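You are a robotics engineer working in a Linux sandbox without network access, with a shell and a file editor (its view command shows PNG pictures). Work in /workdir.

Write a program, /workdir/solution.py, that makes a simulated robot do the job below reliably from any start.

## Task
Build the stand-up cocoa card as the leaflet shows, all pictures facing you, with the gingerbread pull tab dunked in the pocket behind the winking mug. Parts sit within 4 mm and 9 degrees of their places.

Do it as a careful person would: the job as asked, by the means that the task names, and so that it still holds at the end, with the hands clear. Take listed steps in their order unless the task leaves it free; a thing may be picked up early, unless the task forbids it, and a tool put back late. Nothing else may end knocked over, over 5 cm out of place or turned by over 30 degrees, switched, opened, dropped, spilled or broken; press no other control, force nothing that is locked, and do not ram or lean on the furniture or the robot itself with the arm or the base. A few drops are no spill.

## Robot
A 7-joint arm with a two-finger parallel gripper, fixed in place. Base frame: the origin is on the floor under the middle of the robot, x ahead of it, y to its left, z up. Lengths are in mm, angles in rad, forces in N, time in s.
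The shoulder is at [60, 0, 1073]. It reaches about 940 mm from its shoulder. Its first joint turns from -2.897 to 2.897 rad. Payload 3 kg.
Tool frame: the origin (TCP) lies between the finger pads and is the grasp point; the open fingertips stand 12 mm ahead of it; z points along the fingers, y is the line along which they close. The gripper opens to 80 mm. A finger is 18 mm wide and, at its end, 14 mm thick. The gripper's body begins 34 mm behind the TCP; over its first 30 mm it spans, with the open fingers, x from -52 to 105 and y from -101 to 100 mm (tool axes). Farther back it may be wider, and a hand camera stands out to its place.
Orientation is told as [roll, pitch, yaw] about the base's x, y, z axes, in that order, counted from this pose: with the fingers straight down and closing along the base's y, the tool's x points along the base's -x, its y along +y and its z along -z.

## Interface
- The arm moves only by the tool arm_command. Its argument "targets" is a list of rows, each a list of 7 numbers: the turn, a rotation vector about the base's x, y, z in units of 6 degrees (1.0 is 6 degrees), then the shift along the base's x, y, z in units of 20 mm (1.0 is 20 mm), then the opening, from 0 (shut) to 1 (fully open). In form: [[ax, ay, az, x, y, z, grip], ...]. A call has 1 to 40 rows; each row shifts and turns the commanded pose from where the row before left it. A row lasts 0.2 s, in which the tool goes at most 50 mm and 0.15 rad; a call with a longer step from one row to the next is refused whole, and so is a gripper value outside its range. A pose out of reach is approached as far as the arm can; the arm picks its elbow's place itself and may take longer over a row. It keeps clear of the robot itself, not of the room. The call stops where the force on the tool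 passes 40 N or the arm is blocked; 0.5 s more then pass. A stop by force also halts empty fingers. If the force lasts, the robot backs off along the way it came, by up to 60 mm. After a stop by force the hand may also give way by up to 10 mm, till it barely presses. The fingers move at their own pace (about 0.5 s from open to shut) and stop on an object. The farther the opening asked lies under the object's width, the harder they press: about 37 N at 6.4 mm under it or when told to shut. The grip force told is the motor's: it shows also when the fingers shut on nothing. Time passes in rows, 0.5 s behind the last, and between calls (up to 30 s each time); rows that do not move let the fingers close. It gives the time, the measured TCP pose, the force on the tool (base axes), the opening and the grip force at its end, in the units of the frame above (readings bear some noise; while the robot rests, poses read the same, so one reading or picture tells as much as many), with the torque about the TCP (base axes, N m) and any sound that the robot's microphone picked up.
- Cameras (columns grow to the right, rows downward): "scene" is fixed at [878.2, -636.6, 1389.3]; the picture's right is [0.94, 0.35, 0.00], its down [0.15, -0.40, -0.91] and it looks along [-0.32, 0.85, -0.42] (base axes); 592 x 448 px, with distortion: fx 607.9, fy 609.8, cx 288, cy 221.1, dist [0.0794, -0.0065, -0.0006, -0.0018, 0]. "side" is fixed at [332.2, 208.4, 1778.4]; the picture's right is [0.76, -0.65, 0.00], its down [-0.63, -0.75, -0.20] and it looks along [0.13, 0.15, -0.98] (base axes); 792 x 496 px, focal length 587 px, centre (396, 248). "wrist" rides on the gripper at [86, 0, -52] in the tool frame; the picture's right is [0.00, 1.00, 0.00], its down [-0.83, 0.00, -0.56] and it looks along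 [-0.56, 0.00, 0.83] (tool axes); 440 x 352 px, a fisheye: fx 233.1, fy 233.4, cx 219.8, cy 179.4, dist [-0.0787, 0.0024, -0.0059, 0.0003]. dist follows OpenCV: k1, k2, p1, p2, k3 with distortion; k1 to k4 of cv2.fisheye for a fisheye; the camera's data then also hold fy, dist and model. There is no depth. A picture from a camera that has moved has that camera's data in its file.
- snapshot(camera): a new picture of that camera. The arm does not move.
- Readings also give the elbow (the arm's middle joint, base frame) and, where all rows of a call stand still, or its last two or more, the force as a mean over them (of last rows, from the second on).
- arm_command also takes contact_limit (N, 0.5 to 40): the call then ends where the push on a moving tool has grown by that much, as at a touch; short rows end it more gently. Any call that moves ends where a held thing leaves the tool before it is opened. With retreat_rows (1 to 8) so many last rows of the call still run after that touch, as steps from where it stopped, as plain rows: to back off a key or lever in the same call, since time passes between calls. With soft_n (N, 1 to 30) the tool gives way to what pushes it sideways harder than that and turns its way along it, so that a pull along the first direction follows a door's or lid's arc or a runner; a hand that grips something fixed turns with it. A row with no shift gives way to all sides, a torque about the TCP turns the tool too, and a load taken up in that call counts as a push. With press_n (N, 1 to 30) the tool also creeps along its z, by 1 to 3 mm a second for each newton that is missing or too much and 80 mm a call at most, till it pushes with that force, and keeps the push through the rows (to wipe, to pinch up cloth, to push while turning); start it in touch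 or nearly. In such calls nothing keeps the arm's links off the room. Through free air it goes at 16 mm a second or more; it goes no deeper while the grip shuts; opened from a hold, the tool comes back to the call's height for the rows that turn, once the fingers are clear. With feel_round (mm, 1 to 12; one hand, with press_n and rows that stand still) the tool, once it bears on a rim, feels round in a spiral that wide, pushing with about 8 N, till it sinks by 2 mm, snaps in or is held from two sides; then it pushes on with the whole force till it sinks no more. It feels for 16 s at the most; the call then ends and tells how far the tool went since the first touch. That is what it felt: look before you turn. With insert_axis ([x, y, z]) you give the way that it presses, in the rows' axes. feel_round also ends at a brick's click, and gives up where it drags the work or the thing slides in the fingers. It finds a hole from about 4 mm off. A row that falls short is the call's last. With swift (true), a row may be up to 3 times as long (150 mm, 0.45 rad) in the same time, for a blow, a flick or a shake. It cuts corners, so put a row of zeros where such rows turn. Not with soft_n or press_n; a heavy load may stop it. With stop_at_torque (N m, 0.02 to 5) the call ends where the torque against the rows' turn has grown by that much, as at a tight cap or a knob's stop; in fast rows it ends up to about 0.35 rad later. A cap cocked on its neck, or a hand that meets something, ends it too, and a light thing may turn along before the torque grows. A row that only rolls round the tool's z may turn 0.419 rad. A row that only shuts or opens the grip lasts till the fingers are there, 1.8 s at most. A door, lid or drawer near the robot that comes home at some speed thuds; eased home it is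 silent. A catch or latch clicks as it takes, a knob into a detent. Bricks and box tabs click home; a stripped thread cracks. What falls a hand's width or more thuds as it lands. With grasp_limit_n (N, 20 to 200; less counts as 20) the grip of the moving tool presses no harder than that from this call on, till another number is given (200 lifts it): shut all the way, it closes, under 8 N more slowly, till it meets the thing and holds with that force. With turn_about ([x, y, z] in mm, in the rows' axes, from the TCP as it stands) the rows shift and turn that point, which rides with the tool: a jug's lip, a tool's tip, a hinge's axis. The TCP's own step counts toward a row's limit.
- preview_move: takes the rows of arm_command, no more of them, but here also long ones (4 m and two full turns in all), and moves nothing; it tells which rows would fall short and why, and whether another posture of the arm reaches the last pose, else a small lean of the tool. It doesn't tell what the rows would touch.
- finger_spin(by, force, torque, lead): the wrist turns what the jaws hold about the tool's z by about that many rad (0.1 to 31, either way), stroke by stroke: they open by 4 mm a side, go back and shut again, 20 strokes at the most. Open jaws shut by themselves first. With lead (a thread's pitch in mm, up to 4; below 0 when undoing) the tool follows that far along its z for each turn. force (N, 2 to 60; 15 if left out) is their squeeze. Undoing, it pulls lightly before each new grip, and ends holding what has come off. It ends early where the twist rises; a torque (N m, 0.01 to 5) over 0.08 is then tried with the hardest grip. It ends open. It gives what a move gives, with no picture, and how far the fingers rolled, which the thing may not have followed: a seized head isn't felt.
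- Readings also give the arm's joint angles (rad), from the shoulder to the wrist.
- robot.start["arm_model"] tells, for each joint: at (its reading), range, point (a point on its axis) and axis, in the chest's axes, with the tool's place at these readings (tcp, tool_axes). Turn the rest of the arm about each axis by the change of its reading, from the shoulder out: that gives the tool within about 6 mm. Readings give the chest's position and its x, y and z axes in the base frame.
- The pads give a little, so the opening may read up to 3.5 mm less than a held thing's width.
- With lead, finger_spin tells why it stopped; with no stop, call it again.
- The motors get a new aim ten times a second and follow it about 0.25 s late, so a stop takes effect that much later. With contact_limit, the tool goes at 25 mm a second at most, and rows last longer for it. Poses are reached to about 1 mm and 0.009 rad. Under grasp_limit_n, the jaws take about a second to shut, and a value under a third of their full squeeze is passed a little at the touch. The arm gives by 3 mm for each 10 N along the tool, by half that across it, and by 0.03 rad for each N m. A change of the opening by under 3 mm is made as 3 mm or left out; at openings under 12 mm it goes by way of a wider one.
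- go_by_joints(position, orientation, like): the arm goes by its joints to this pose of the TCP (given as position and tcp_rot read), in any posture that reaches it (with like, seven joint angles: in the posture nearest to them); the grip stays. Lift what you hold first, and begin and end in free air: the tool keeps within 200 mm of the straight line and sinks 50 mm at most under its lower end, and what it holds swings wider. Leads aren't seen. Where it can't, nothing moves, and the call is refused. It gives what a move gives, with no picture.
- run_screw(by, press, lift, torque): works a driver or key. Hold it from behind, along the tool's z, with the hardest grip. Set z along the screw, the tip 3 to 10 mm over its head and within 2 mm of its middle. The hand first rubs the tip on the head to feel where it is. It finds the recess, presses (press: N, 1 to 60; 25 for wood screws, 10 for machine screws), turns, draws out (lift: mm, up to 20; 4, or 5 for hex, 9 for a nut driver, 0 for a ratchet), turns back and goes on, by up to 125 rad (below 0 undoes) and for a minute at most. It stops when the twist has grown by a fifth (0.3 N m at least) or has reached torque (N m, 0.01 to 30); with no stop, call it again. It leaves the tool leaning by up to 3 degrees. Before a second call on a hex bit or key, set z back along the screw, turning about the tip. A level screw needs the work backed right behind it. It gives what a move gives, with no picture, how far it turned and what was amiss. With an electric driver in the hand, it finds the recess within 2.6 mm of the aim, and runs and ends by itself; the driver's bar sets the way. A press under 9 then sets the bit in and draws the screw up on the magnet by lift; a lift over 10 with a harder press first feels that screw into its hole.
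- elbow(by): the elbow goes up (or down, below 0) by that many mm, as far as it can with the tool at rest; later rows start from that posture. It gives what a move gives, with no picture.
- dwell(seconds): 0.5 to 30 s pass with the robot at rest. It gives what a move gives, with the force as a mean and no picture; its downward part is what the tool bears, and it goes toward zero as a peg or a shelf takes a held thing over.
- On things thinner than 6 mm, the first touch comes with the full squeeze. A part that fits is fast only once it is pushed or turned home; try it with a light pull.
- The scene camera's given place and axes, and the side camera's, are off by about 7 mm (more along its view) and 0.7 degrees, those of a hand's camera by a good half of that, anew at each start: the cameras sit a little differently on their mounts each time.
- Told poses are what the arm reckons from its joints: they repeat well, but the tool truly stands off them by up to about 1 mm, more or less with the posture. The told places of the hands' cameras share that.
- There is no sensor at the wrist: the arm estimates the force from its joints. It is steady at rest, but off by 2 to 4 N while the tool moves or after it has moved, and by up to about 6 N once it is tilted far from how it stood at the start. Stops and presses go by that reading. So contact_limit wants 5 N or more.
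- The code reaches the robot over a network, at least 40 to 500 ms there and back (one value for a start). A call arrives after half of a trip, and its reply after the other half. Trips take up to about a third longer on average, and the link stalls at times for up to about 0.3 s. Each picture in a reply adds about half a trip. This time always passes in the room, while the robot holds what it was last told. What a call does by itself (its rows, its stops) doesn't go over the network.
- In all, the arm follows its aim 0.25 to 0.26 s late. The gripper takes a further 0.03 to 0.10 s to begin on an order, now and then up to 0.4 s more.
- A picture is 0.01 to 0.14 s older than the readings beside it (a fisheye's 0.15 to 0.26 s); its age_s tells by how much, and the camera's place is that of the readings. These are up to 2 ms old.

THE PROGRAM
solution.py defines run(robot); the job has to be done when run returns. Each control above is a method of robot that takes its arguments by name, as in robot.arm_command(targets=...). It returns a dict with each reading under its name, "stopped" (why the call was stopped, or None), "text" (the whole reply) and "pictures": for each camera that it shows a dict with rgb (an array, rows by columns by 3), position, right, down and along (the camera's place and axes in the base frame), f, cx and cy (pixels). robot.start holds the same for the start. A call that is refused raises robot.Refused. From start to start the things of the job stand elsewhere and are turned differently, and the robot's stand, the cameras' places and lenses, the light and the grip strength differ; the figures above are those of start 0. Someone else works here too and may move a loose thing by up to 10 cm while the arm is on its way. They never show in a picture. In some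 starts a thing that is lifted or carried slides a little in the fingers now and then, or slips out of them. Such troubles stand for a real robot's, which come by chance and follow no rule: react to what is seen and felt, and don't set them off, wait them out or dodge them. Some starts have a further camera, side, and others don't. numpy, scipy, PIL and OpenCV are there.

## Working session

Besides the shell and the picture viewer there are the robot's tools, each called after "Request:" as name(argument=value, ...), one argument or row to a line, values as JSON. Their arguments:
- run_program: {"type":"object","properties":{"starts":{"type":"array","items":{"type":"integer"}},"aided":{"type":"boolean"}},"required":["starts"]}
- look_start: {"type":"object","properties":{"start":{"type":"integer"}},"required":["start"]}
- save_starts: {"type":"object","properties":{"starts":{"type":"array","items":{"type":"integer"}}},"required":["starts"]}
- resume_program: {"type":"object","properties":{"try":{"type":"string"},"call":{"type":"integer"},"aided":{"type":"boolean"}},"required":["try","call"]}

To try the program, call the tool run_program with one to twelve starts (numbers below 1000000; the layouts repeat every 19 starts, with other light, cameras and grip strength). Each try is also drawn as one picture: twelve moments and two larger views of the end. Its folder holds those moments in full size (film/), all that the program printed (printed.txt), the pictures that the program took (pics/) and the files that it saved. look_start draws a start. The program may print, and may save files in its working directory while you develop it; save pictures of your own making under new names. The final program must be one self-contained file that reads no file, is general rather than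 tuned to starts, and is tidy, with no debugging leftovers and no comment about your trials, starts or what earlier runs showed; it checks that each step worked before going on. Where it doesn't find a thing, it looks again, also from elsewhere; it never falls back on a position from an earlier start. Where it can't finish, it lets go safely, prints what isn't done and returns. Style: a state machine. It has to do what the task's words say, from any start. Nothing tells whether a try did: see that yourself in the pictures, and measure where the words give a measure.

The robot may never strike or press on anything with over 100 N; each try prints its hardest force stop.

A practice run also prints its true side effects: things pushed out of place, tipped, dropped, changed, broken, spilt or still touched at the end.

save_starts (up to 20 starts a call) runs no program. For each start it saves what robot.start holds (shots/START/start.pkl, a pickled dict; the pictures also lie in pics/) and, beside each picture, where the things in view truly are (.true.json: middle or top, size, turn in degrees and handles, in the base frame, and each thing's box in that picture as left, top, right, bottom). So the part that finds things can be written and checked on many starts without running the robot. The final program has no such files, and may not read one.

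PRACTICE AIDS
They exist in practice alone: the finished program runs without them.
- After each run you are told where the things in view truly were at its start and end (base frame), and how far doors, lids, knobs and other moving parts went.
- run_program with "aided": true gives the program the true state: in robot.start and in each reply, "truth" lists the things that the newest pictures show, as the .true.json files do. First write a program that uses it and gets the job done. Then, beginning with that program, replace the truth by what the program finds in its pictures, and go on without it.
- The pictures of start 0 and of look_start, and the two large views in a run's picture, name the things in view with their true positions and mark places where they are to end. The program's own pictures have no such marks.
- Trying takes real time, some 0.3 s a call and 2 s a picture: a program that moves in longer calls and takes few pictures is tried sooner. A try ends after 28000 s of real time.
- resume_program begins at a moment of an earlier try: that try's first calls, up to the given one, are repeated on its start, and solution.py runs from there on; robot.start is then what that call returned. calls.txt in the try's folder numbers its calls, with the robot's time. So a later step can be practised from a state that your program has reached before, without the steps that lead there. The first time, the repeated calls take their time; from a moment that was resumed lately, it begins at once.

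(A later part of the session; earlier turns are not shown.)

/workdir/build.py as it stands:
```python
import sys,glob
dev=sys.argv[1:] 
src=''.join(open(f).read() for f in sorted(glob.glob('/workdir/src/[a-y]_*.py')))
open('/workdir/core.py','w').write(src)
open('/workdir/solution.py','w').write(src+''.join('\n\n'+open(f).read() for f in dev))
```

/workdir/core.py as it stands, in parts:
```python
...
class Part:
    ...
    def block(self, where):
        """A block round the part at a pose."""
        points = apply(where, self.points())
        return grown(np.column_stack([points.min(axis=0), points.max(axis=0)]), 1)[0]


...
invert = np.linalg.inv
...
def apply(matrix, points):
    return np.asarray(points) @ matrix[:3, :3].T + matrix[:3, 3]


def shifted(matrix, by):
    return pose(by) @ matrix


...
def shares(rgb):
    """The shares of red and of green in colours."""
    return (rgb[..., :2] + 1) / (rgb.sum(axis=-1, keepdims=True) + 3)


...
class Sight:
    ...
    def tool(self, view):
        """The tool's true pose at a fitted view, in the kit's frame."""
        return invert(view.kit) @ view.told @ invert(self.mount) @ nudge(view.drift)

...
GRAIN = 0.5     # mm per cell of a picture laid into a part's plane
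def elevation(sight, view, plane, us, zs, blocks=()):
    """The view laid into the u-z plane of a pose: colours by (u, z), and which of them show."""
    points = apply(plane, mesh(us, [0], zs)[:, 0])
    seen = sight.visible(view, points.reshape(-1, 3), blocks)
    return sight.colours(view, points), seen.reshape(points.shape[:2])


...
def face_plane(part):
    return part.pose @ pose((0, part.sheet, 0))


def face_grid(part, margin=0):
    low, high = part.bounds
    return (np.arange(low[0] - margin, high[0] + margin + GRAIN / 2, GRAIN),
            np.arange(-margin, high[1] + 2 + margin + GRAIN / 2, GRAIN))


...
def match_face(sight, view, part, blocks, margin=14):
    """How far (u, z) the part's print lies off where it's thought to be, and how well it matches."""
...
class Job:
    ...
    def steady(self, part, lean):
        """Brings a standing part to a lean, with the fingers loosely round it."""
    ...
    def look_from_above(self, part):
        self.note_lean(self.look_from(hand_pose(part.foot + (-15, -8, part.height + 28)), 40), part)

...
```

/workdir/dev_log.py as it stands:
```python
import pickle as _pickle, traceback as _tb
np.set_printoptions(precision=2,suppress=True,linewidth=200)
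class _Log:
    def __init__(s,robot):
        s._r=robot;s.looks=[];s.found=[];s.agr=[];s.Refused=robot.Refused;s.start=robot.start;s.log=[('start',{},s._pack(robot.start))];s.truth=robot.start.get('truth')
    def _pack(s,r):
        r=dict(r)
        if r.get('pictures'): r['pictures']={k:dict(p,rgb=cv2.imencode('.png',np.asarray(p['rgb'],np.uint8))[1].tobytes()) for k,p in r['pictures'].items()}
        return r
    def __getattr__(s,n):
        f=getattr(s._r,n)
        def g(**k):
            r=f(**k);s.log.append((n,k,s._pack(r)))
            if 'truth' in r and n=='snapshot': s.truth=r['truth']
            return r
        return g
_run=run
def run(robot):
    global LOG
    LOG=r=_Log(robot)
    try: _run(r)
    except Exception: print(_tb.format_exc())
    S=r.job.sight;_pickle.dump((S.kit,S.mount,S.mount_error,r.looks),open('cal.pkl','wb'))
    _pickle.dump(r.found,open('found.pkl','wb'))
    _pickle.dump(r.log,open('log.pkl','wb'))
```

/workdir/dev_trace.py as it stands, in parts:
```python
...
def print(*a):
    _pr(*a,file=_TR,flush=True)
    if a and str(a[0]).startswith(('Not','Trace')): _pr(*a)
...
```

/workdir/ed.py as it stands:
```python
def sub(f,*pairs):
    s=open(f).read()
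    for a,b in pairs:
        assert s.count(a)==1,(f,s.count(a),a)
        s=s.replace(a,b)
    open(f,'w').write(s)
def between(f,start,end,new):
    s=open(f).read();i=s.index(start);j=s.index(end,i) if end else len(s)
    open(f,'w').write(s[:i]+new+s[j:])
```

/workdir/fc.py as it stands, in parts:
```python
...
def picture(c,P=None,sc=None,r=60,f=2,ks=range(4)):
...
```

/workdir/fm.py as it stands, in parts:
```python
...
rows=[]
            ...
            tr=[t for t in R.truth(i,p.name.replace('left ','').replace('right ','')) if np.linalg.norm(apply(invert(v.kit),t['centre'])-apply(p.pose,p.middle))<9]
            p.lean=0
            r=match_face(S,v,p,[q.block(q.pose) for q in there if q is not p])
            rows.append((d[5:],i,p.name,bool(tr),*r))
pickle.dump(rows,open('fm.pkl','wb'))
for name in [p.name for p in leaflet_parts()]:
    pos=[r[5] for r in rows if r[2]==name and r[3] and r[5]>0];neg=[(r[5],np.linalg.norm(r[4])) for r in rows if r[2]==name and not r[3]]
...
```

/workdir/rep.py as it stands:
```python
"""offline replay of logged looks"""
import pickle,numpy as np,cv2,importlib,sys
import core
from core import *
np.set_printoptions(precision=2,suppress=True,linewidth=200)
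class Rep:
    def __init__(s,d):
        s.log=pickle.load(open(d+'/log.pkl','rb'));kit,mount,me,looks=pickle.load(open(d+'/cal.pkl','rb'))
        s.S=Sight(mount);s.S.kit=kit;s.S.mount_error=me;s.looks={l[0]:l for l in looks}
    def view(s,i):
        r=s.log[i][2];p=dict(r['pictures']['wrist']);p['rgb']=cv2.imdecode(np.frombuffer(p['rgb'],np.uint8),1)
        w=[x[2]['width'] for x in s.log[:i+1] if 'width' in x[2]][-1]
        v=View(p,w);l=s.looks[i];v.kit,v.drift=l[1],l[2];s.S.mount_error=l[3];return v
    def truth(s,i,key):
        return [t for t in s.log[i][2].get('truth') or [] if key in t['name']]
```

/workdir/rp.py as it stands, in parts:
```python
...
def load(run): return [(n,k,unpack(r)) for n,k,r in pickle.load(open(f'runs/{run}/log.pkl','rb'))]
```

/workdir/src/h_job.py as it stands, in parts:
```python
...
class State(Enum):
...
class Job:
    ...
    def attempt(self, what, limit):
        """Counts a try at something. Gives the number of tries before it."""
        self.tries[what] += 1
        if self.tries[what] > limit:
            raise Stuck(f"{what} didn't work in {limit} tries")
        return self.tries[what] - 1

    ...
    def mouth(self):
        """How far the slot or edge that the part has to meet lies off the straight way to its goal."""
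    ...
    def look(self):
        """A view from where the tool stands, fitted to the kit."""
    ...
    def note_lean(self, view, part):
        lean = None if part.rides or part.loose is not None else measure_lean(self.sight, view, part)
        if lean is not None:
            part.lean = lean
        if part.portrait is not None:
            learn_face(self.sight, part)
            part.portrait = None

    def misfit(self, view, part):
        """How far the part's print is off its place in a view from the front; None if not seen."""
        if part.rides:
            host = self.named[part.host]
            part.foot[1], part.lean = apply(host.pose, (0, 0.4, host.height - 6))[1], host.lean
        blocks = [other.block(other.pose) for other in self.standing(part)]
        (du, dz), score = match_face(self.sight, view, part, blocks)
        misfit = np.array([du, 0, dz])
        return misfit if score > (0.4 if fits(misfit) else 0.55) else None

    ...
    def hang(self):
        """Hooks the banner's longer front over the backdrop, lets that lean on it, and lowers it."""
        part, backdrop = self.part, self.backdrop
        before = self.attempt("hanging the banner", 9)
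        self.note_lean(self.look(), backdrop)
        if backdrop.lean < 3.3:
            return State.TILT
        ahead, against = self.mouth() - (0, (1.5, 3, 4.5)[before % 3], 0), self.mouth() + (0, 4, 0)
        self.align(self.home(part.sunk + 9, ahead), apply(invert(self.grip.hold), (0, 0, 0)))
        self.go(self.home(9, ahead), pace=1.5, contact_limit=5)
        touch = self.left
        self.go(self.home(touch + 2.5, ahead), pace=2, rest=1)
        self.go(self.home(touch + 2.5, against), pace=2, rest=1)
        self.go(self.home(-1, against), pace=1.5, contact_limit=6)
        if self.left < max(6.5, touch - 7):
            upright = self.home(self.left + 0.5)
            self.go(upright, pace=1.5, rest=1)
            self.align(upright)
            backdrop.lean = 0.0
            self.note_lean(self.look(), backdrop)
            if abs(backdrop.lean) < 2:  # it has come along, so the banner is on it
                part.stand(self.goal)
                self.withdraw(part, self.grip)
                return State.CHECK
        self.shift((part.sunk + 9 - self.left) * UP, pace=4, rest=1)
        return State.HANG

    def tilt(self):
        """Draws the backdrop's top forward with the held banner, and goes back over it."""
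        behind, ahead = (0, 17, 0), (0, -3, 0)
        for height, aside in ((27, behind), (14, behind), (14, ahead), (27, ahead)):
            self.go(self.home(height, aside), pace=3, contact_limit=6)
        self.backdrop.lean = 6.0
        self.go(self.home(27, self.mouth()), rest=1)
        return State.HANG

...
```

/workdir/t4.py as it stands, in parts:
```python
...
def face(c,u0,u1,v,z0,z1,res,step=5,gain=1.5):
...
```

```bash
cd /workdir && python3 - <<'E'
s=open('fm.py').read()
s=s.replace("            p.lean=0\n","""            p.lean=0
            if tr: p.lean=tr[0]['tilt']*np.sign((apply(p.pose,p.middle)-apply(invert(v.kit),tr[0]['centre']))[1]) if p.name in('backdrop','speech bubble') else 0
            if p.rides and tr and tr[0]['tilt']: continue
""").replace("""            r=match_face(S,v,p,[q.block(q.pose) for q in there if q is not p])
            rows.append((d[5:],i,p.name,bool(tr),*r))
""","""            pic,seen=elevation(S,v,face_plane(p),*face_grid(p,14),[q.block(q.pose) for q in there if q is not p])
            rows.append((d[5:],i,p.name,bool(tr),p.face[0].astype(np.float16),p.face[1],pic.astype(np.float16),seen))
""").replace("'fm.pkl'","'fmd/'+sys.argv[1][5:]+'.pkl'")
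s=s[:s.index("for name in [p.name")]
open('fm3.py','w').write(s)
E
mkdir -p fmd; ls runs/04[0-6]*/cal.pkl runs/03[5-9]*/cal.pkl | xargs -n1 dirname | while read d; do grep -q '     spot' $d/trace.txt && echo $d; done | xargs -P4 -n1 python3 fm3.py 2>&1 | tail; ls fmd; nproc
```

```text
036_start12.pkl
036_start16.pkl
037_start12.pkl
038_start12.pkl
039_start12.pkl
040_start12.pkl
041_start12.pkl
042_start13.pkl
042_start16.pkl
042_start8.pkl
043_start13.pkl
043_start16.pkl
043_start8.pkl
044_start13.pkl
044_start16.pkl
044_start8.pkl
046_start101.pkl
046_start102.pkl
046_start104.pkl
2
```

```bash
cd /workdir && cat > fm4.py <<'E'
from rep import *
import glob
rows=[r for f in sorted(glob.glob('fmd/*.pkl')) for r in pickle.load(open(f,'rb'))]
def match(name,template,mask,picture,seen,hp,blur=0.6,inner=False):
    template=template.astype(np.float32);picture=picture.astype(np.float32);edge=28
    mask = mask & seen[edge:edge + len(mask), edge:edge + mask.shape[1]]
    if mask.sum() * GRAIN ** 2 < 100: return None
    def soft(item):
        a=np.sqrt(item);b=cv2.GaussianBlur(a,None,blur/GRAIN)
        return b-hp[1]*cv2.GaussianBlur(a,None,hp[0]/GRAIN) if hp else b
    scores = np.nan_to_num(cv2.matchTemplate(soft(picture),soft(template), cv2.TM_CCOEFF_NORMED, mask=mask.astype(np.uint8)),posinf=0, neginf=0)
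    if name=='backdrop': scores *= np.arange(len(scores))[:, None] == edge
    i, j = np.unravel_index(scores.argmax(), scores.shape)
    tint = np.median(shares(picture[i:i + len(mask), j:j + mask.shape[1]][mask]) - shares(template[mask]), axis=0)
    return np.hypot(i-edge,j-edge)*GRAIN, scores[i, j] * (np.linalg.norm(tint) < 0.08)
if __name__=='__main__':
  for name in ['gingerbread man','left candy cane','right candy cane','winking mug','pull tab','speech bubble','backdrop','banner']:
    for hp in (None,(3,1),(6,1)):
        res=[(r[3],match(name,*r[4:],hp)) for r in rows if r[2]==name];res=[(a,*b) for a,b in res if b]
        pos=np.array([r[1:] for r in res if r[0]]);neg=np.array([r[1:] for r in res if not r[0]]).reshape(-1,2)
        print('%-17s %-7s'%(name,hp),len(pos),np.percentile(pos[:,1],[0,5,25,50]),'off>3:',(pos[:,0]>3).sum(),'| neg',len(neg),np.sort(neg[:,1])[-3:],'fit',np.sort(neg[neg[:,0]<3,1])[-3:])
E
python3 fm4.py
```

```text
gingerbread man   None    34 [0.56 0.59 0.67 0.81] off>3: 6 | neg 0 [] fit []
gingerbread man   (3, 1)  34 [0.38 0.41 0.65 0.78] off>3: 3 | neg 0 [] fit []
gingerbread man   (6, 1)  34 [0.56 0.56 0.69 0.82] off>3: 1 | neg 0 [] fit []
left candy cane   None    28 [0.42 0.52 0.68 0.81] off>3: 0 | neg 7 [0.32 0.33 0.38] fit []
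left candy cane   (3, 1)  28 [0.4  0.59 0.69 0.8 ] off>3: 0 | neg 7 [0.21 0.24 0.27] fit []
left candy cane   (6, 1)  28 [0.39 0.56 0.65 0.75] off>3: 0 | neg 7 [0.24 0.28 0.29] fit []
right candy cane  None    36 [0.52 0.65 0.84 0.88] off>3: 1 | neg 6 [0. 0. 0.] fit []
right candy cane  (3, 1)  36 [0.6  0.74 0.8  0.84] off>3: 1 | neg 6 [0.   0.2  0.21] fit []
right candy cane  (6, 1)  36 [0.54 0.68 0.75 0.8 ] off>3: 1 | neg 6 [0.   0.24 0.27] fit [0. 0.]
winking mug       None    42 [0.8  0.82 0.86 0.9 ] off>3: 0 | neg 18 [0. 0. 0.] fit []
winking mug       (3, 1)  42 [0.77 0.78 0.83 0.86] off>3: 0 | neg 18 [0. 0. 0.] fit []
winking mug       (6, 1)  42 [0.79 0.79 0.83 0.86] off>3: 0 | neg 18 [0. 0. 0.] fit []
pull tab          None    33 [0.72 0.74 0.78 0.84] off>3: 20 | neg 27 [0.43 0.45 0.46] fit []
pull tab          (3, 1)  33 [0.74 0.77 0.81 0.84] off>3: 22 | neg 27 [0.38 0.43 0.44] fit []
pull tab          (6, 1)  33 [0.72 0.74 0.78 0.83] off>3: 20 | neg 27 [0.42 0.45 0.45] fit [0.]
speech bubble     None    23 [0.52 0.57 0.71 0.8 ] off>3: 0 | neg 33 [0.3  0.3  0.31] fit [0.31]
speech bubble     (3, 1)  23 [0.68 0.69 0.72 0.75] off>3: 0 | neg 33 [0.33 0.4  0.47] fit [0.   0.3  0.47]
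speech bubble     (6, 1)  23 [0.65 0.65 0.68 0.7 ] off>3: 0 | neg 33 [0.39 0.39 0.49] fit [0.27 0.29 0.49]
backdrop          None    27 [0.38 0.5  0.59 0.68] off>3: 1 | neg 13 [ 0. -0. -0.] fit []
backdrop          (3, 1)  27 [0.47 0.51 0.6  0.65] off>3: 1 | neg 13 [0. 0. 0.] fit [0. 0. 0.]
backdrop          (6, 1)  27 [0.43 0.45 0.59 0.64] off>3: 1 | neg 13 [0. 0. 0.] fit [0. 0.]
banner            None    6 [0.95 0.95 0.95 0.95] off>3: 0 | neg 2 [0. 0.] fit [0. 0.]
banner            (3, 1)  6 [0.91 0.92 0.94 0.94] off>3: 0 | neg 2 [0. 0.] fit [0.]
banner            (6, 1)  6 [0.88 0.88 0.91 0.93] off>3: 0 | neg 2 [0. 0.] fit [0.]
```

```bash
cd /workdir && sed -i 's/score > (0.4 if fits(misfit) else 0.55)/score > (0.35 if fits(misfit) else 0.55)/' src/h_job.py && cat dev_cfg.py dev_ban.py; awk 'length>120{print FILENAME": "FNR": "$0}' src/*.py
```

```text
SEED=4;NDROP=2;SPAN=(0.05,0.95);ONLY=["speech bubble","pull tab","winking mug","left candy cane","right candy cane","backdrop","banner"]
import random
def _drops():
    Job.waiting=property(lambda s:[p for p in s.parts if p.name in ONLY and p not in s.placed and p.name not in s.undone])
    carry=Job.carry;room=Job.room
    def c(self):
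        if 'rng' not in LOG.__dict__:
            LOG.rng=random.Random(int(sum(LOG.start['position'])*10)+SEED);LOG.n=0
        if self.part.name!=ONLY[-1] or LOG.n>=NDROP: return carry(self)
        LOG.n+=1;self.tries.clear()
        if LOG.n>1: self.travel(pose((250,-114,60))@self.grip.hold)
        over=self.home(self.part.sunk+9,self.mouth());h=self.here
        v=min(h[1,3],-114)
        legs=[abs(h[1,3]-v),abs(h[0,3]-over[0,3])]
        LOG.left=LOG.rng.uniform(*SPAN)*sum(legs)
        move=self.arm.move
        def m(target,opening=None,**kw):
            a=self.arm.aim;d=np.linalg.norm((target-a)[:2,3])
            if d<LOG.left: LOG.left-=d;return move(target,opening,**kw)
            n=int(d/35)+1;row=((target-a)[:3,3]/20/n).tolist();j=int(round(LOG.left/d*n));w=(self.part.thickness+8)/80
            self.arm.reading=LOG.arm_command(targets=[[0,0,0]+row+[0.]]*max(j-1,0)+[[0,0,0]+row+[w]]*min(2,n-max(j-1,0)))
            self.arm.aim=self.arm.pose;self.arm.opening=w*80;self.arm.set_grip(w*80+4);raise Slipped
        self.arm.move=m
        try: return carry(self)
        finally: del self.arm.move
    Job.carry=c
_drops()
src/e_stray.py: 77:         lumps = gaussian_filter(agreed.reshape(above.shape) * (above > 0) / (1 + (above / 50) ** 2), 2.5, mode="constant")
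src/g_plan.py: 156:                 start = shifted(tool, -way * ((tool[:3, 3] - spot) @ way + np.abs(way @ rotation) @ (9, 14, 4) + behind))
src/g_plan.py: 264:     rows = np.vstack([np.insert(-borne[:, :2], [2, 2], (-1, 0), axis=1), np.insert(corners[:, :2], [2, 2], (1, -1), axis=1)])
```

```bash
cd /workdir && python3 - <<'E'
from ed import *
sub('src/e_stray.py',("""        lumps = gaussian_filter(agreed.reshape(above.shape) * (above > 0) / (1 + (above / 50) ** 2), 2.5, mode="constant")
""","""        weights = (above > 0) / (1 + (above / 50) ** 2)
        lumps = gaussian_filter(agreed.reshape(above.shape) * weights, 2.5, mode="constant")
"""))
sub('src/g_plan.py',("""                start = shifted(tool, -way * ((tool[:3, 3] - spot) @ way + np.abs(way @ rotation) @ (9, 14, 4) + behind))
""","""                jutting = (tool[:3, 3] - spot) @ way + np.abs(way @ rotation) @ (9, 14, 4)
                start = shifted(tool, -way * (jutting + behind))
"""),("""(-1, 0), axis=1), np.insert(corners""","""(-1, 0), axis=1),
                      np.insert(corners"""))
E
cat src/e_stray.py | sed -n 55,90p
cat > dev_reh.py <<'E'
def _reh():
    ONLY=["backdrop","banner"]
    Job.waiting=property(lambda s:[p for p in s.parts if p.name in ONLY and p not in s.placed and p.name not in s.undone])
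    mm=Job.measure_misfit
    def m(s,p):
        r=mm(s,p)
        if p.rides and LOG.__dict__.setdefault('n',0)<2:
            LOG.n+=1
            if LOG.n==2:
                s.steady(s.backdrop,-5.0);s.look_from_above(s.backdrop);mm(s,p)
            print('FORCED RETAKE',r)
            return np.array([0,0,3.5 if LOG.n==1 else -3.1])
        return r
    Job.measure_misfit=m
_reh()
E
python3 build.py dev_trace.py dev_log.py dev_reh.py
```

```text
        for part in standing:
            for v in part.faces:
                paint(hid, camera @ part.pose, np.insert(np.array(part.outline, float), 1, v, axis=1), 1, 3)
        paint_blocks(hid, invert(sight.eye), hand_blocks(view.opening)[:-1], 1, 3)
        everywhere = mesh(*map(np.arange, zones.shape))[..., ::-1]
        return zones, view.shows(everywhere) & (hid == 0)

    def sample(self, k, points, blur=0):
        """(Tones, oddness, whether free to see) of a view at a two-dimensional array of points."""
        pixels = self.views[k].pixels(apply(self.cameras[k], points)).astype(np.float32)
        found = np.dstack([cv2.remap(np.ascontiguousarray(layers), pixels, None, cv2.INTER_LINEAR)
                           for layers in (self.maps[k][..., :3], self.maps[k][..., 3:])])
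        return found[..., :3] / np.maximum(found[..., 4:], 1e-3), found[..., 3], found[..., 4]

    def odd_spots(self, near, reach, count=4):
        """The middles of the largest lumps of space that look odd from all sides."""
        span = np.arange(-reach, reach + 1, 3)
        cells = mesh(near[0] + span, near[1] + span, np.arange(-10, 100, 3))
        flat = cells.reshape(len(span), -1, 3)
        _, oddness, free = zip(*(self.sample(k, flat) for k in range(len(self.views))))
        agreed = np.clip(np.where(np.array(free) > 0.9, oddness, 4).min(axis=0), 0, 3) * (np.sum(free, axis=0) > 1.9)
        above = cells[..., 2] - ground(cells)
        weights = (above > 0) / (1 + (above / 50) ** 2)
        lumps = gaussian_filter(agreed.reshape(above.shape) * weights, 2.5, mode="constant")
        spots = []
        for _ in range(count):
            spots.append(cells[np.unravel_index(lumps.argmax(), lumps.shape)])
            lumps[np.linalg.norm(cells - spots[-1], axis=-1) < 25] = 0
        return spots


class Looks:
    """How a part looks from its front and from its back: tones at points all over it."""

    def __init__(self, part, spacing, strictness):
        points = part.spread(spacing)
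```

Request:
run_program(
  starts=[104,3],
  aided=true,
)

```text
start 104: the program ran to its end; ended at 366 s after 233 calls; force stops 0; side effects: none; picture: runs/047_start104/film.png
truly, at the start (base frame, mm): gingerbread man cutout middle [658.0, 205.0, 764.0], turned -45.0 degrees; tree biscuit cutout middle [630.0, 324.0, 767.0], turned -45.0 degrees; gingerbread girl cutout middle [583.0, 279.0, 766.0], turned -45.0 degrees; candy cane cutout middle [737.0, 218.0, 773.0], turned -45.0 degrees; snowflake cup cutout middle [311.0, 552.0, 770.0], turned -45.0 degrees; marshmallow cup cutout middle [219.0, 644.0, 770.0], turned -45.0 degrees; candy cane cutout middle [618.0, 244.0, 773.0], turned -45.0 degrees; cream topped mug cutout middle [376.0, 600.0, 777.0], turned -45.0 degrees; dotted mug cutout middle [270.0, 706.0, 773.0], turned -45.0 degrees; winking mug cutout middle [327.0, 655.0, 773.0], turned -45.0 degrees; speech bubble cutout middle [704.0, 251.0, 784.0], turned -45.0 degrees; gingerbread pull tab middle [665.0, 287.0, 784.0], turned -45.0 degrees; snowflake backdrop middle [397.0, 723.0, 795.0], turned -45.0 degrees; folded greeting banner middle [739.0, 343.0, 773.0], turned -45.0 degrees
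truly, at the end (base frame, mm): gingerbread man cutout middle [658.0, 205.0, 764.0], turned -45.0 degrees; tree biscuit cutout middle [630.0, 324.0, 767.0], turned -45.0 degrees; gingerbread girl cutout middle [584.0, 279.0, 766.0], turned -45.0 degrees; candy cane cutout middle [737.0, 218.0, 773.0], turned -45.0 degrees; snowflake cup cutout middle [311.0, 552.0, 770.0], turned -45.0 degrees; marshmallow cup cutout middle [219.0, 644.0, 770.0], turned -45.0 degrees; candy cane cutout middle [619.0, 245.0, 773.0], turned -45.0 degrees; cream topped mug cutout middle [376.0, 600.0, 777.0], turned -45.0 degrees; dotted mug cutout middle [270.0, 706.0, 773.0], turned -45.0 degrees; winking mug cutout middle [327.0, 655.0, 773.0], turned -45.0 degrees; speech bubble cutout middle [704.0, 251.0, 784.0], turned -45.0 degrees; gingerbread pull tab middle [664.0, 286.0, 784.0], turned -45.0 degrees; snowflake backdrop middle [590.0, 547.0, 824.0], turned -45.0 degrees; folded greeting banner middle [552.0, 585.0, 867.0], turned -45.0 degrees; green project board middle [531.0, 488.0, 755.0], turned -45.0 degrees; stepped card base middle [559.0, 517.0, 762.0], turned -45.0 degrees

start 3: the program ran to its end; ended at 434 s after 276 calls; force stops 0; side effects: none; picture: runs/047_start3/film.png
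truly, at the start (base frame, mm): gingerbread man cutout middle [834.0, 99.0, 764.0], turned -45.0 degrees; tree biscuit cutout middle [807.0, 218.0, 767.0], turned -45.0 degrees; gingerbread girl cutout middle [760.0, 173.0, 766.0], turned -45.0 degrees; candy cane cutout middle [914.0, 111.0, 773.0], turned -45.0 degrees; snowflake cup cutout middle [488.0, 446.0, 770.0], turned -45.0 degrees; marshmallow cup cutout middle [395.0, 538.0, 770.0], turned -45.0 degrees; candy cane cutout middle [795.0, 138.0, 773.0], turned -45.0 degrees; cream topped mug cutout middle [553.0, 494.0, 777.0], turned -45.0 degrees; dotted mug cutout middle [446.0, 600.0, 773.0], turned -45.0 degrees; winking mug cutout middle [504.0, 549.0, 773.0], turned -45.0 degrees; speech bubble cutout middle [880.0, 145.0, 784.0], turned -45.0 degrees; gingerbread pull tab middle [841.0, 181.0, 784.0], turned -45.0 degrees; snowflake backdrop middle [574.0, 617.0, 795.0], turned -45.0 degrees; folded greeting banner middle [916.0, 237.0, 773.0], turned -45.0 degrees
truly, at the end (base frame, mm): gingerbread man cutout middle [793.0, 64.0, 764.0], turned -49.0 degrees; tree biscuit cutout middle [774.0, 185.0, 767.0], turned -49.0 degrees; gingerbread girl cutout middle [724.0, 143.0, 766.0], turned -49.0 degrees; candy cane cutout middle [873.0, 71.0, 773.0], turned -49.0 degrees; snowflake cup cutout middle [472.0, 435.0, 770.0], turned -49.0 degrees; marshmallow cup cutout middle [387.0, 534.0, 770.0], turned -49.0 degrees; candy cane cutout middle [757.0, 106.0, 773.0], turned -49.0 degrees; cream topped mug cutout middle [541.0, 478.0, 777.0], turned -49.0 degrees; dotted mug cutout middle [442.0, 592.0, 773.0], turned -49.0 degrees; winking mug cutout middle [496.0, 536.0, 773.0], turned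 -49.0 degrees; speech bubble cutout middle [839.0, 104.0, 784.0], turned -49.0 degrees; gingerbread pull tab middle [805.0, 144.0, 784.0], turned -49.0 degrees; snowflake backdrop middle [749.0, 411.0, 824.0], turned -49.0 degrees; folded greeting banner middle [603.0, 287.0, 744.0], turned -49.0 degrees; green project board middle [686.0, 355.0, 755.0], turned -49.0 degrees; stepped card base middle [717.0, 383.0, 762.0], turned -49.0 degrees
Not done: the banner (hanging the banner didn't work in 9 tries).
```

```bash
cd /workdir && for s in 104 3; do echo == $s; awk '/TOOK banner/{f=1} f' runs/047_start$s/trace.txt | grep -v -e END -e 'lean banner' | sed -e 's/  */ /g' -e 's/t[0-9]* \[[^]]*\]//' | cut -c1-110 | head -75; done
```

```text
== 104
TOOK banner [-49.7 0. 19. ] tilt 12 0.0 0.0 w 6.2 30.1
 #92  [-100.4 35.4 162.4] HELD true-est [ 0.9 0.2 -0.2] yaw 0 tilt 0
 lean backdrop 6.8
 push left 13.2 STOP a
 push left 13.1 STOP a
! #98 banner HANG -> HANG [-103. 34. 160.]
 #99  [-102.1 33.3 160.2] HELD true-est [ 1.1 0.1 -0.2] yaw 0 tilt 1
 lean backdrop -5.8
 push left 24.5 a
 push left 12.7 a
 push left 13.1 a
 push left 25.0 a
 #105  [-102.9 32.3 160. ] HELD true-est [ 0.5 0. -0.6] yaw 0 tilt 1
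 lean backdrop 6.0
 push left 13.5 STOP a
 push left 0.6 a
 #112  [-101.6 43. 135.9] HELD true-est [0.4 0. 0.4] yaw 0 tilt 1
 lean backdrop 0.0
 #116  [-101.6 42.9 163.3] stand true-est [ 0.6 -10.1 0.7] yaw 0 tilt 6
 #119  [-14.3 34.9 161. ] stand true-est [ 0.5 -9.9 0.7] yaw 0 tilt 6
 lean backdrop 6.0
 #122  [-52.6 27.7 190.2] stand true-est [ -1.4 -10.2 0.7] yaw 0 tilt 6
 face banner [-0.02 0.97] 0.98
FORCED RETAKE [-0.02 0. 0.97]
! #122 banner CHECK -> TAKE [-53. 28. 190.]
 #125  [-49.3 34.2 160.5] stand true-est [ 0.2 -0.6 -2.8] yaw 0 tilt 6
 push left 29.8 a
TOOK banner [-0.3 0. 19.1] tilt 0 0.0 0.0 w 6.2 32.1
 #135  [-50.7 32.6 162.2] HELD true-est [ 0.7 0.2 -2.9] yaw 0 tilt 0
 lean backdrop 5.9
 push left 8.5 a
 push left 3.8 STOP a
 #143  [-51.6 43.6 138.8] HELD true-est [ 1.1 0.3 -3.5] yaw 0 tilt 0
 lean backdrop -0.8
 #147  [-52.4 43.4 165.3] stand true-est [ 0.8 -7. 0.7] yaw 0 tilt 4
 #150  [-14.2 35.1 161.5] stand true-est [ 1. -6.9 0.7] yaw 0 tilt 4
 lean backdrop 4.2
 #153  [-53.8 27.4 191.1] stand true-est [-1.2 -7.5 0.7] yaw 0 tilt 4
 face banner [0.04 1.12] 0.97
 #156  [ 23.7 42.2 154.3] stand true-est [ 0.9 -1. 0.7] yaw 0 tilt 4
 lean backdrop 4.3
 steady backdrop -5.0
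 #167  [-13.5 33.9 161.2] stand true-est [ 1.7 14.2 0.7] yaw 0 tilt 6
 lean backdrop -5.9
 #170  [-53.3 21. 189.7] stand true-est [-0.6 14.1 0.7] yaw 0 tilt 6
 face banner [-0.08 -0.09] 0.85
FORCED RETAKE [0.04 0. 1.12]
! #170 banner CHECK -> TAKE [-53. 21. 190.]
 #173  [-49.6 51.9 154.1] stand true-est [ 1. -1.5 3.8] yaw 0 tilt 6
 push left 23.0 a
TOOK banner [-0.1 0. 19. ] tilt 0 0.0 0.0 w 6.4 26.0
 #182  [-50.6 51.4 161. ] HELD true-est [0.8 0.8 4.2] yaw 0 tilt 0
 lean backdrop -5.7
 push left 26.7 a
 push left 13.8 a
 push left 14.5 a
 push left 27.1 a
 #188  [-50.3 32.2 161.6] HELD true-est [ 0.4 -0.5 3.6] yaw 0 tilt 0
 lean backdrop 4.4
 push left 11.7 STOP a
 push left 9.6 STOP a
! #195 banner HANG -> HANG [-53. 41. 162.]
 #196  [-54.4 40.6 162. ] HELD true-est [1.5 0.3 3.2] yaw 0 tilt 1
 lean backdrop 0.4
 push left 27.0 a
 push left 13.9 a
 push left 14.9 a
 push left 26.9 a
 #202  [-52.2 33.7 161.2] HELD true-est [ 0.7 -0.2 4. ] yaw 0 tilt 0
 lean backdrop 5.9
 push left 11.3 a
 push left -1.0 a
 #210  [-53.1 42.8 133.8] HELD true-est [0.9 0.3 4.4] yaw 0 tilt 0
 lean backdrop -0.1
 #214  [-52.9 42.5 160.6] stand true-est [ 0.1 -1.8 0.7] yaw 0 tilt 0
== 3
TOOK banner [-48.4 0. 19.9] tilt 24 3.0 0.0 w 6.4 25.9
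 #114  [-99.9 34.4 163.6] HELD true-est [-1.4 -0. -3.4] yaw -4 tilt 4
 lean backdrop 6.1
 push left 14.3 STOP a
 push left 0.6 a
 #126  [-100.9 43.8 136.5] HELD true-est [-1.1 -0.5 -0.3] yaw -4 tilt 0
 lean backdrop 0.0
 #130  [-100.1 43.1 162.6] stand true-est [-1.7 -0.6 0.5] yaw -4 tilt 0
 #133  [-15.4 34.9 160.6] stand true-est [-1.5 -0.5 0.5] yaw -4 tilt 0
 lean backdrop 0.1
 #136  [-52.7 26. 190. ] stand true-est [-2.3 -2.4 0.5] yaw -4 tilt 0
 face banner [-1.99 0.37] 0.97
FORCED RETAKE [-1.99 0. 0.37]
! #136 banner CHECK -> TAKE [-53. 26. 190.]
 #139  [-51.5 44. 160.9] stand true-est [-1.8 -0.5 -3. ] yaw -4 tilt 0
 push left 29.7 a
TOOK banner [-0.1 0. 19.1] tilt 0 1.0 1.0 w 6.2 27.5
 #149  [-51.7 42.3 161.6] HELD true-est [-2.1 -0.8 -3.5] yaw -4 tilt 1
 lean backdrop 0.5
 push left 27.3 a
 push left 14.4 a
 push left 14.4 a
 push left 27.2 a
 #155  [-52. 32.5 161.9] HELD true-est [-1.6 -0.3 -2.7] yaw -4 tilt 1
 lean backdrop 6.1
 push left 11.4 STOP a
 push left 11.6 STOP a
! #162 banner HANG -> HANG [-53. 36. 161.]
 #163  [-52.6 36.2 161.3] HELD true-est [-2.7 -0.1 -3.2] yaw -4 tilt 1
 lean backdrop -0.7
 push left 26.0 a
 push left 12.9 a
 push left 14.0 a
 push left 26.1 a
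 #169  [-52.7 31.9 161.1] HELD true-est [-1.8 -0.7 -3. ] yaw -4 tilt 1
 lean backdrop 6.1
 push left 16.5 STOP a
 push left 3.8 STOP a
 #178  [-52. 42.9 139.2] HELD true-est [-2.5 0.2 -3. ] yaw -4 tilt 1
 lean backdrop 0.6
 #182  [-52.2 42.7 165.3] stand true-est [-2.4 -0.1 0.5] yaw -4 tilt 0
 #185  [-15. 35.3 161.4] stand true-est [-2.4 0. 0.5] yaw -4 tilt 0
 lean backdrop 0.2
 #188  [-53.2 26.7 190. ] stand true-est [-2.9 -1.6 0.5] yaw -4 tilt 0
 face banner [-2.23 0.19] 0.97
 #191  [ 19. 40.5 155.3] stand true-est [-2.4 0.2 0.5] yaw -4 tilt 0
 lean backdrop 0.5
 steady backdrop -5.0
 #201  [-15.3 34.7 161.5] stand true-est [-2. 8. 0.5] yaw -4 tilt 5
 lean backdrop -5.2
 #204  [-53.8 26.2 190. ] stand true-est [-2.9 6.3 0.5] yaw -4 tilt 5
 face banner [-0.75 -0.38] 0.88
FORCED RETAKE [-2.23 0. 0.19]
! #204 banner CHECK -> TAKE [-54. 26. 190.]
 #207  [-52.9 52.2 154.1] stand true-est [-2.3 -0.2 3.6] yaw -4 tilt 5
 push left 22.5 a
TOOK banner [-0. 0. 18.] tilt 6 2.0 1.0 w 7.0 25.9
 #217  [-53.3 49.5 161. ] HELD true-est [-2.7 -0.4 4. ] yaw -4 tilt 1
 lean backdrop -3.5
 push left 26.4 a
 push left 14.4 a
 push left 13.9 a
 push left 27.6 a
 #223  [-53.1 31.3 160.1] HELD true-est [-2. -0.1 4. ] yaw -4 tilt 1
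 lean backdrop 6.1
 push left 13.4 STOP a
 push left 14.4 STOP a
! #229 banner HANG -> HANG [-51. 37. 161.]
 #230  [-51.2 36.9 161. ] HELD true-est [-2.6 -0.5 4. ] yaw -4 tilt 1
 lean backdrop 6.2
 push left 13.8 STOP a
 push left 14.6 STOP a
! #237 banner HANG -> HANG [-52. 37. 160.]
 #238  [-52.1 36.6 159.9] HELD true-est [-1.9 -0.5 4.1] yaw -4 tilt 1
 lean backdrop 6.2
```

```bash
cd /workdir && python3 - <<'E'
from ed import *
sub('src/h_job.py',
('''        before = self.attempt("hanging the banner", 9)
        self.note_lean(self.look(), backdrop)
        if backdrop.lean < 3.3:
            return State.TILT
        ahead, against = self.mouth() - (0, (1.5, 3, 4.5)[before % 3], 0)''','''        self.note_lean(self.look(), backdrop)
        if backdrop.lean < 3.3:
            return State.TILT
        before = self.attempt("hanging the banner", 6)
        ahead, against = self.mouth() - (0, (1.8, 0.7, 3)[before % 3], 0)'''),
('''        behind, ahead = (0, 17, 0), (0, -3, 0)
''','''        self.attempt("leaning the backdrop", 8)
        behind, ahead = (0, 17, 0), (0, -3, 0)
'''))
E
python3 build.py dev_trace.py dev_log.py; cp -r src bak/src_048
```

```text
(no output)
```

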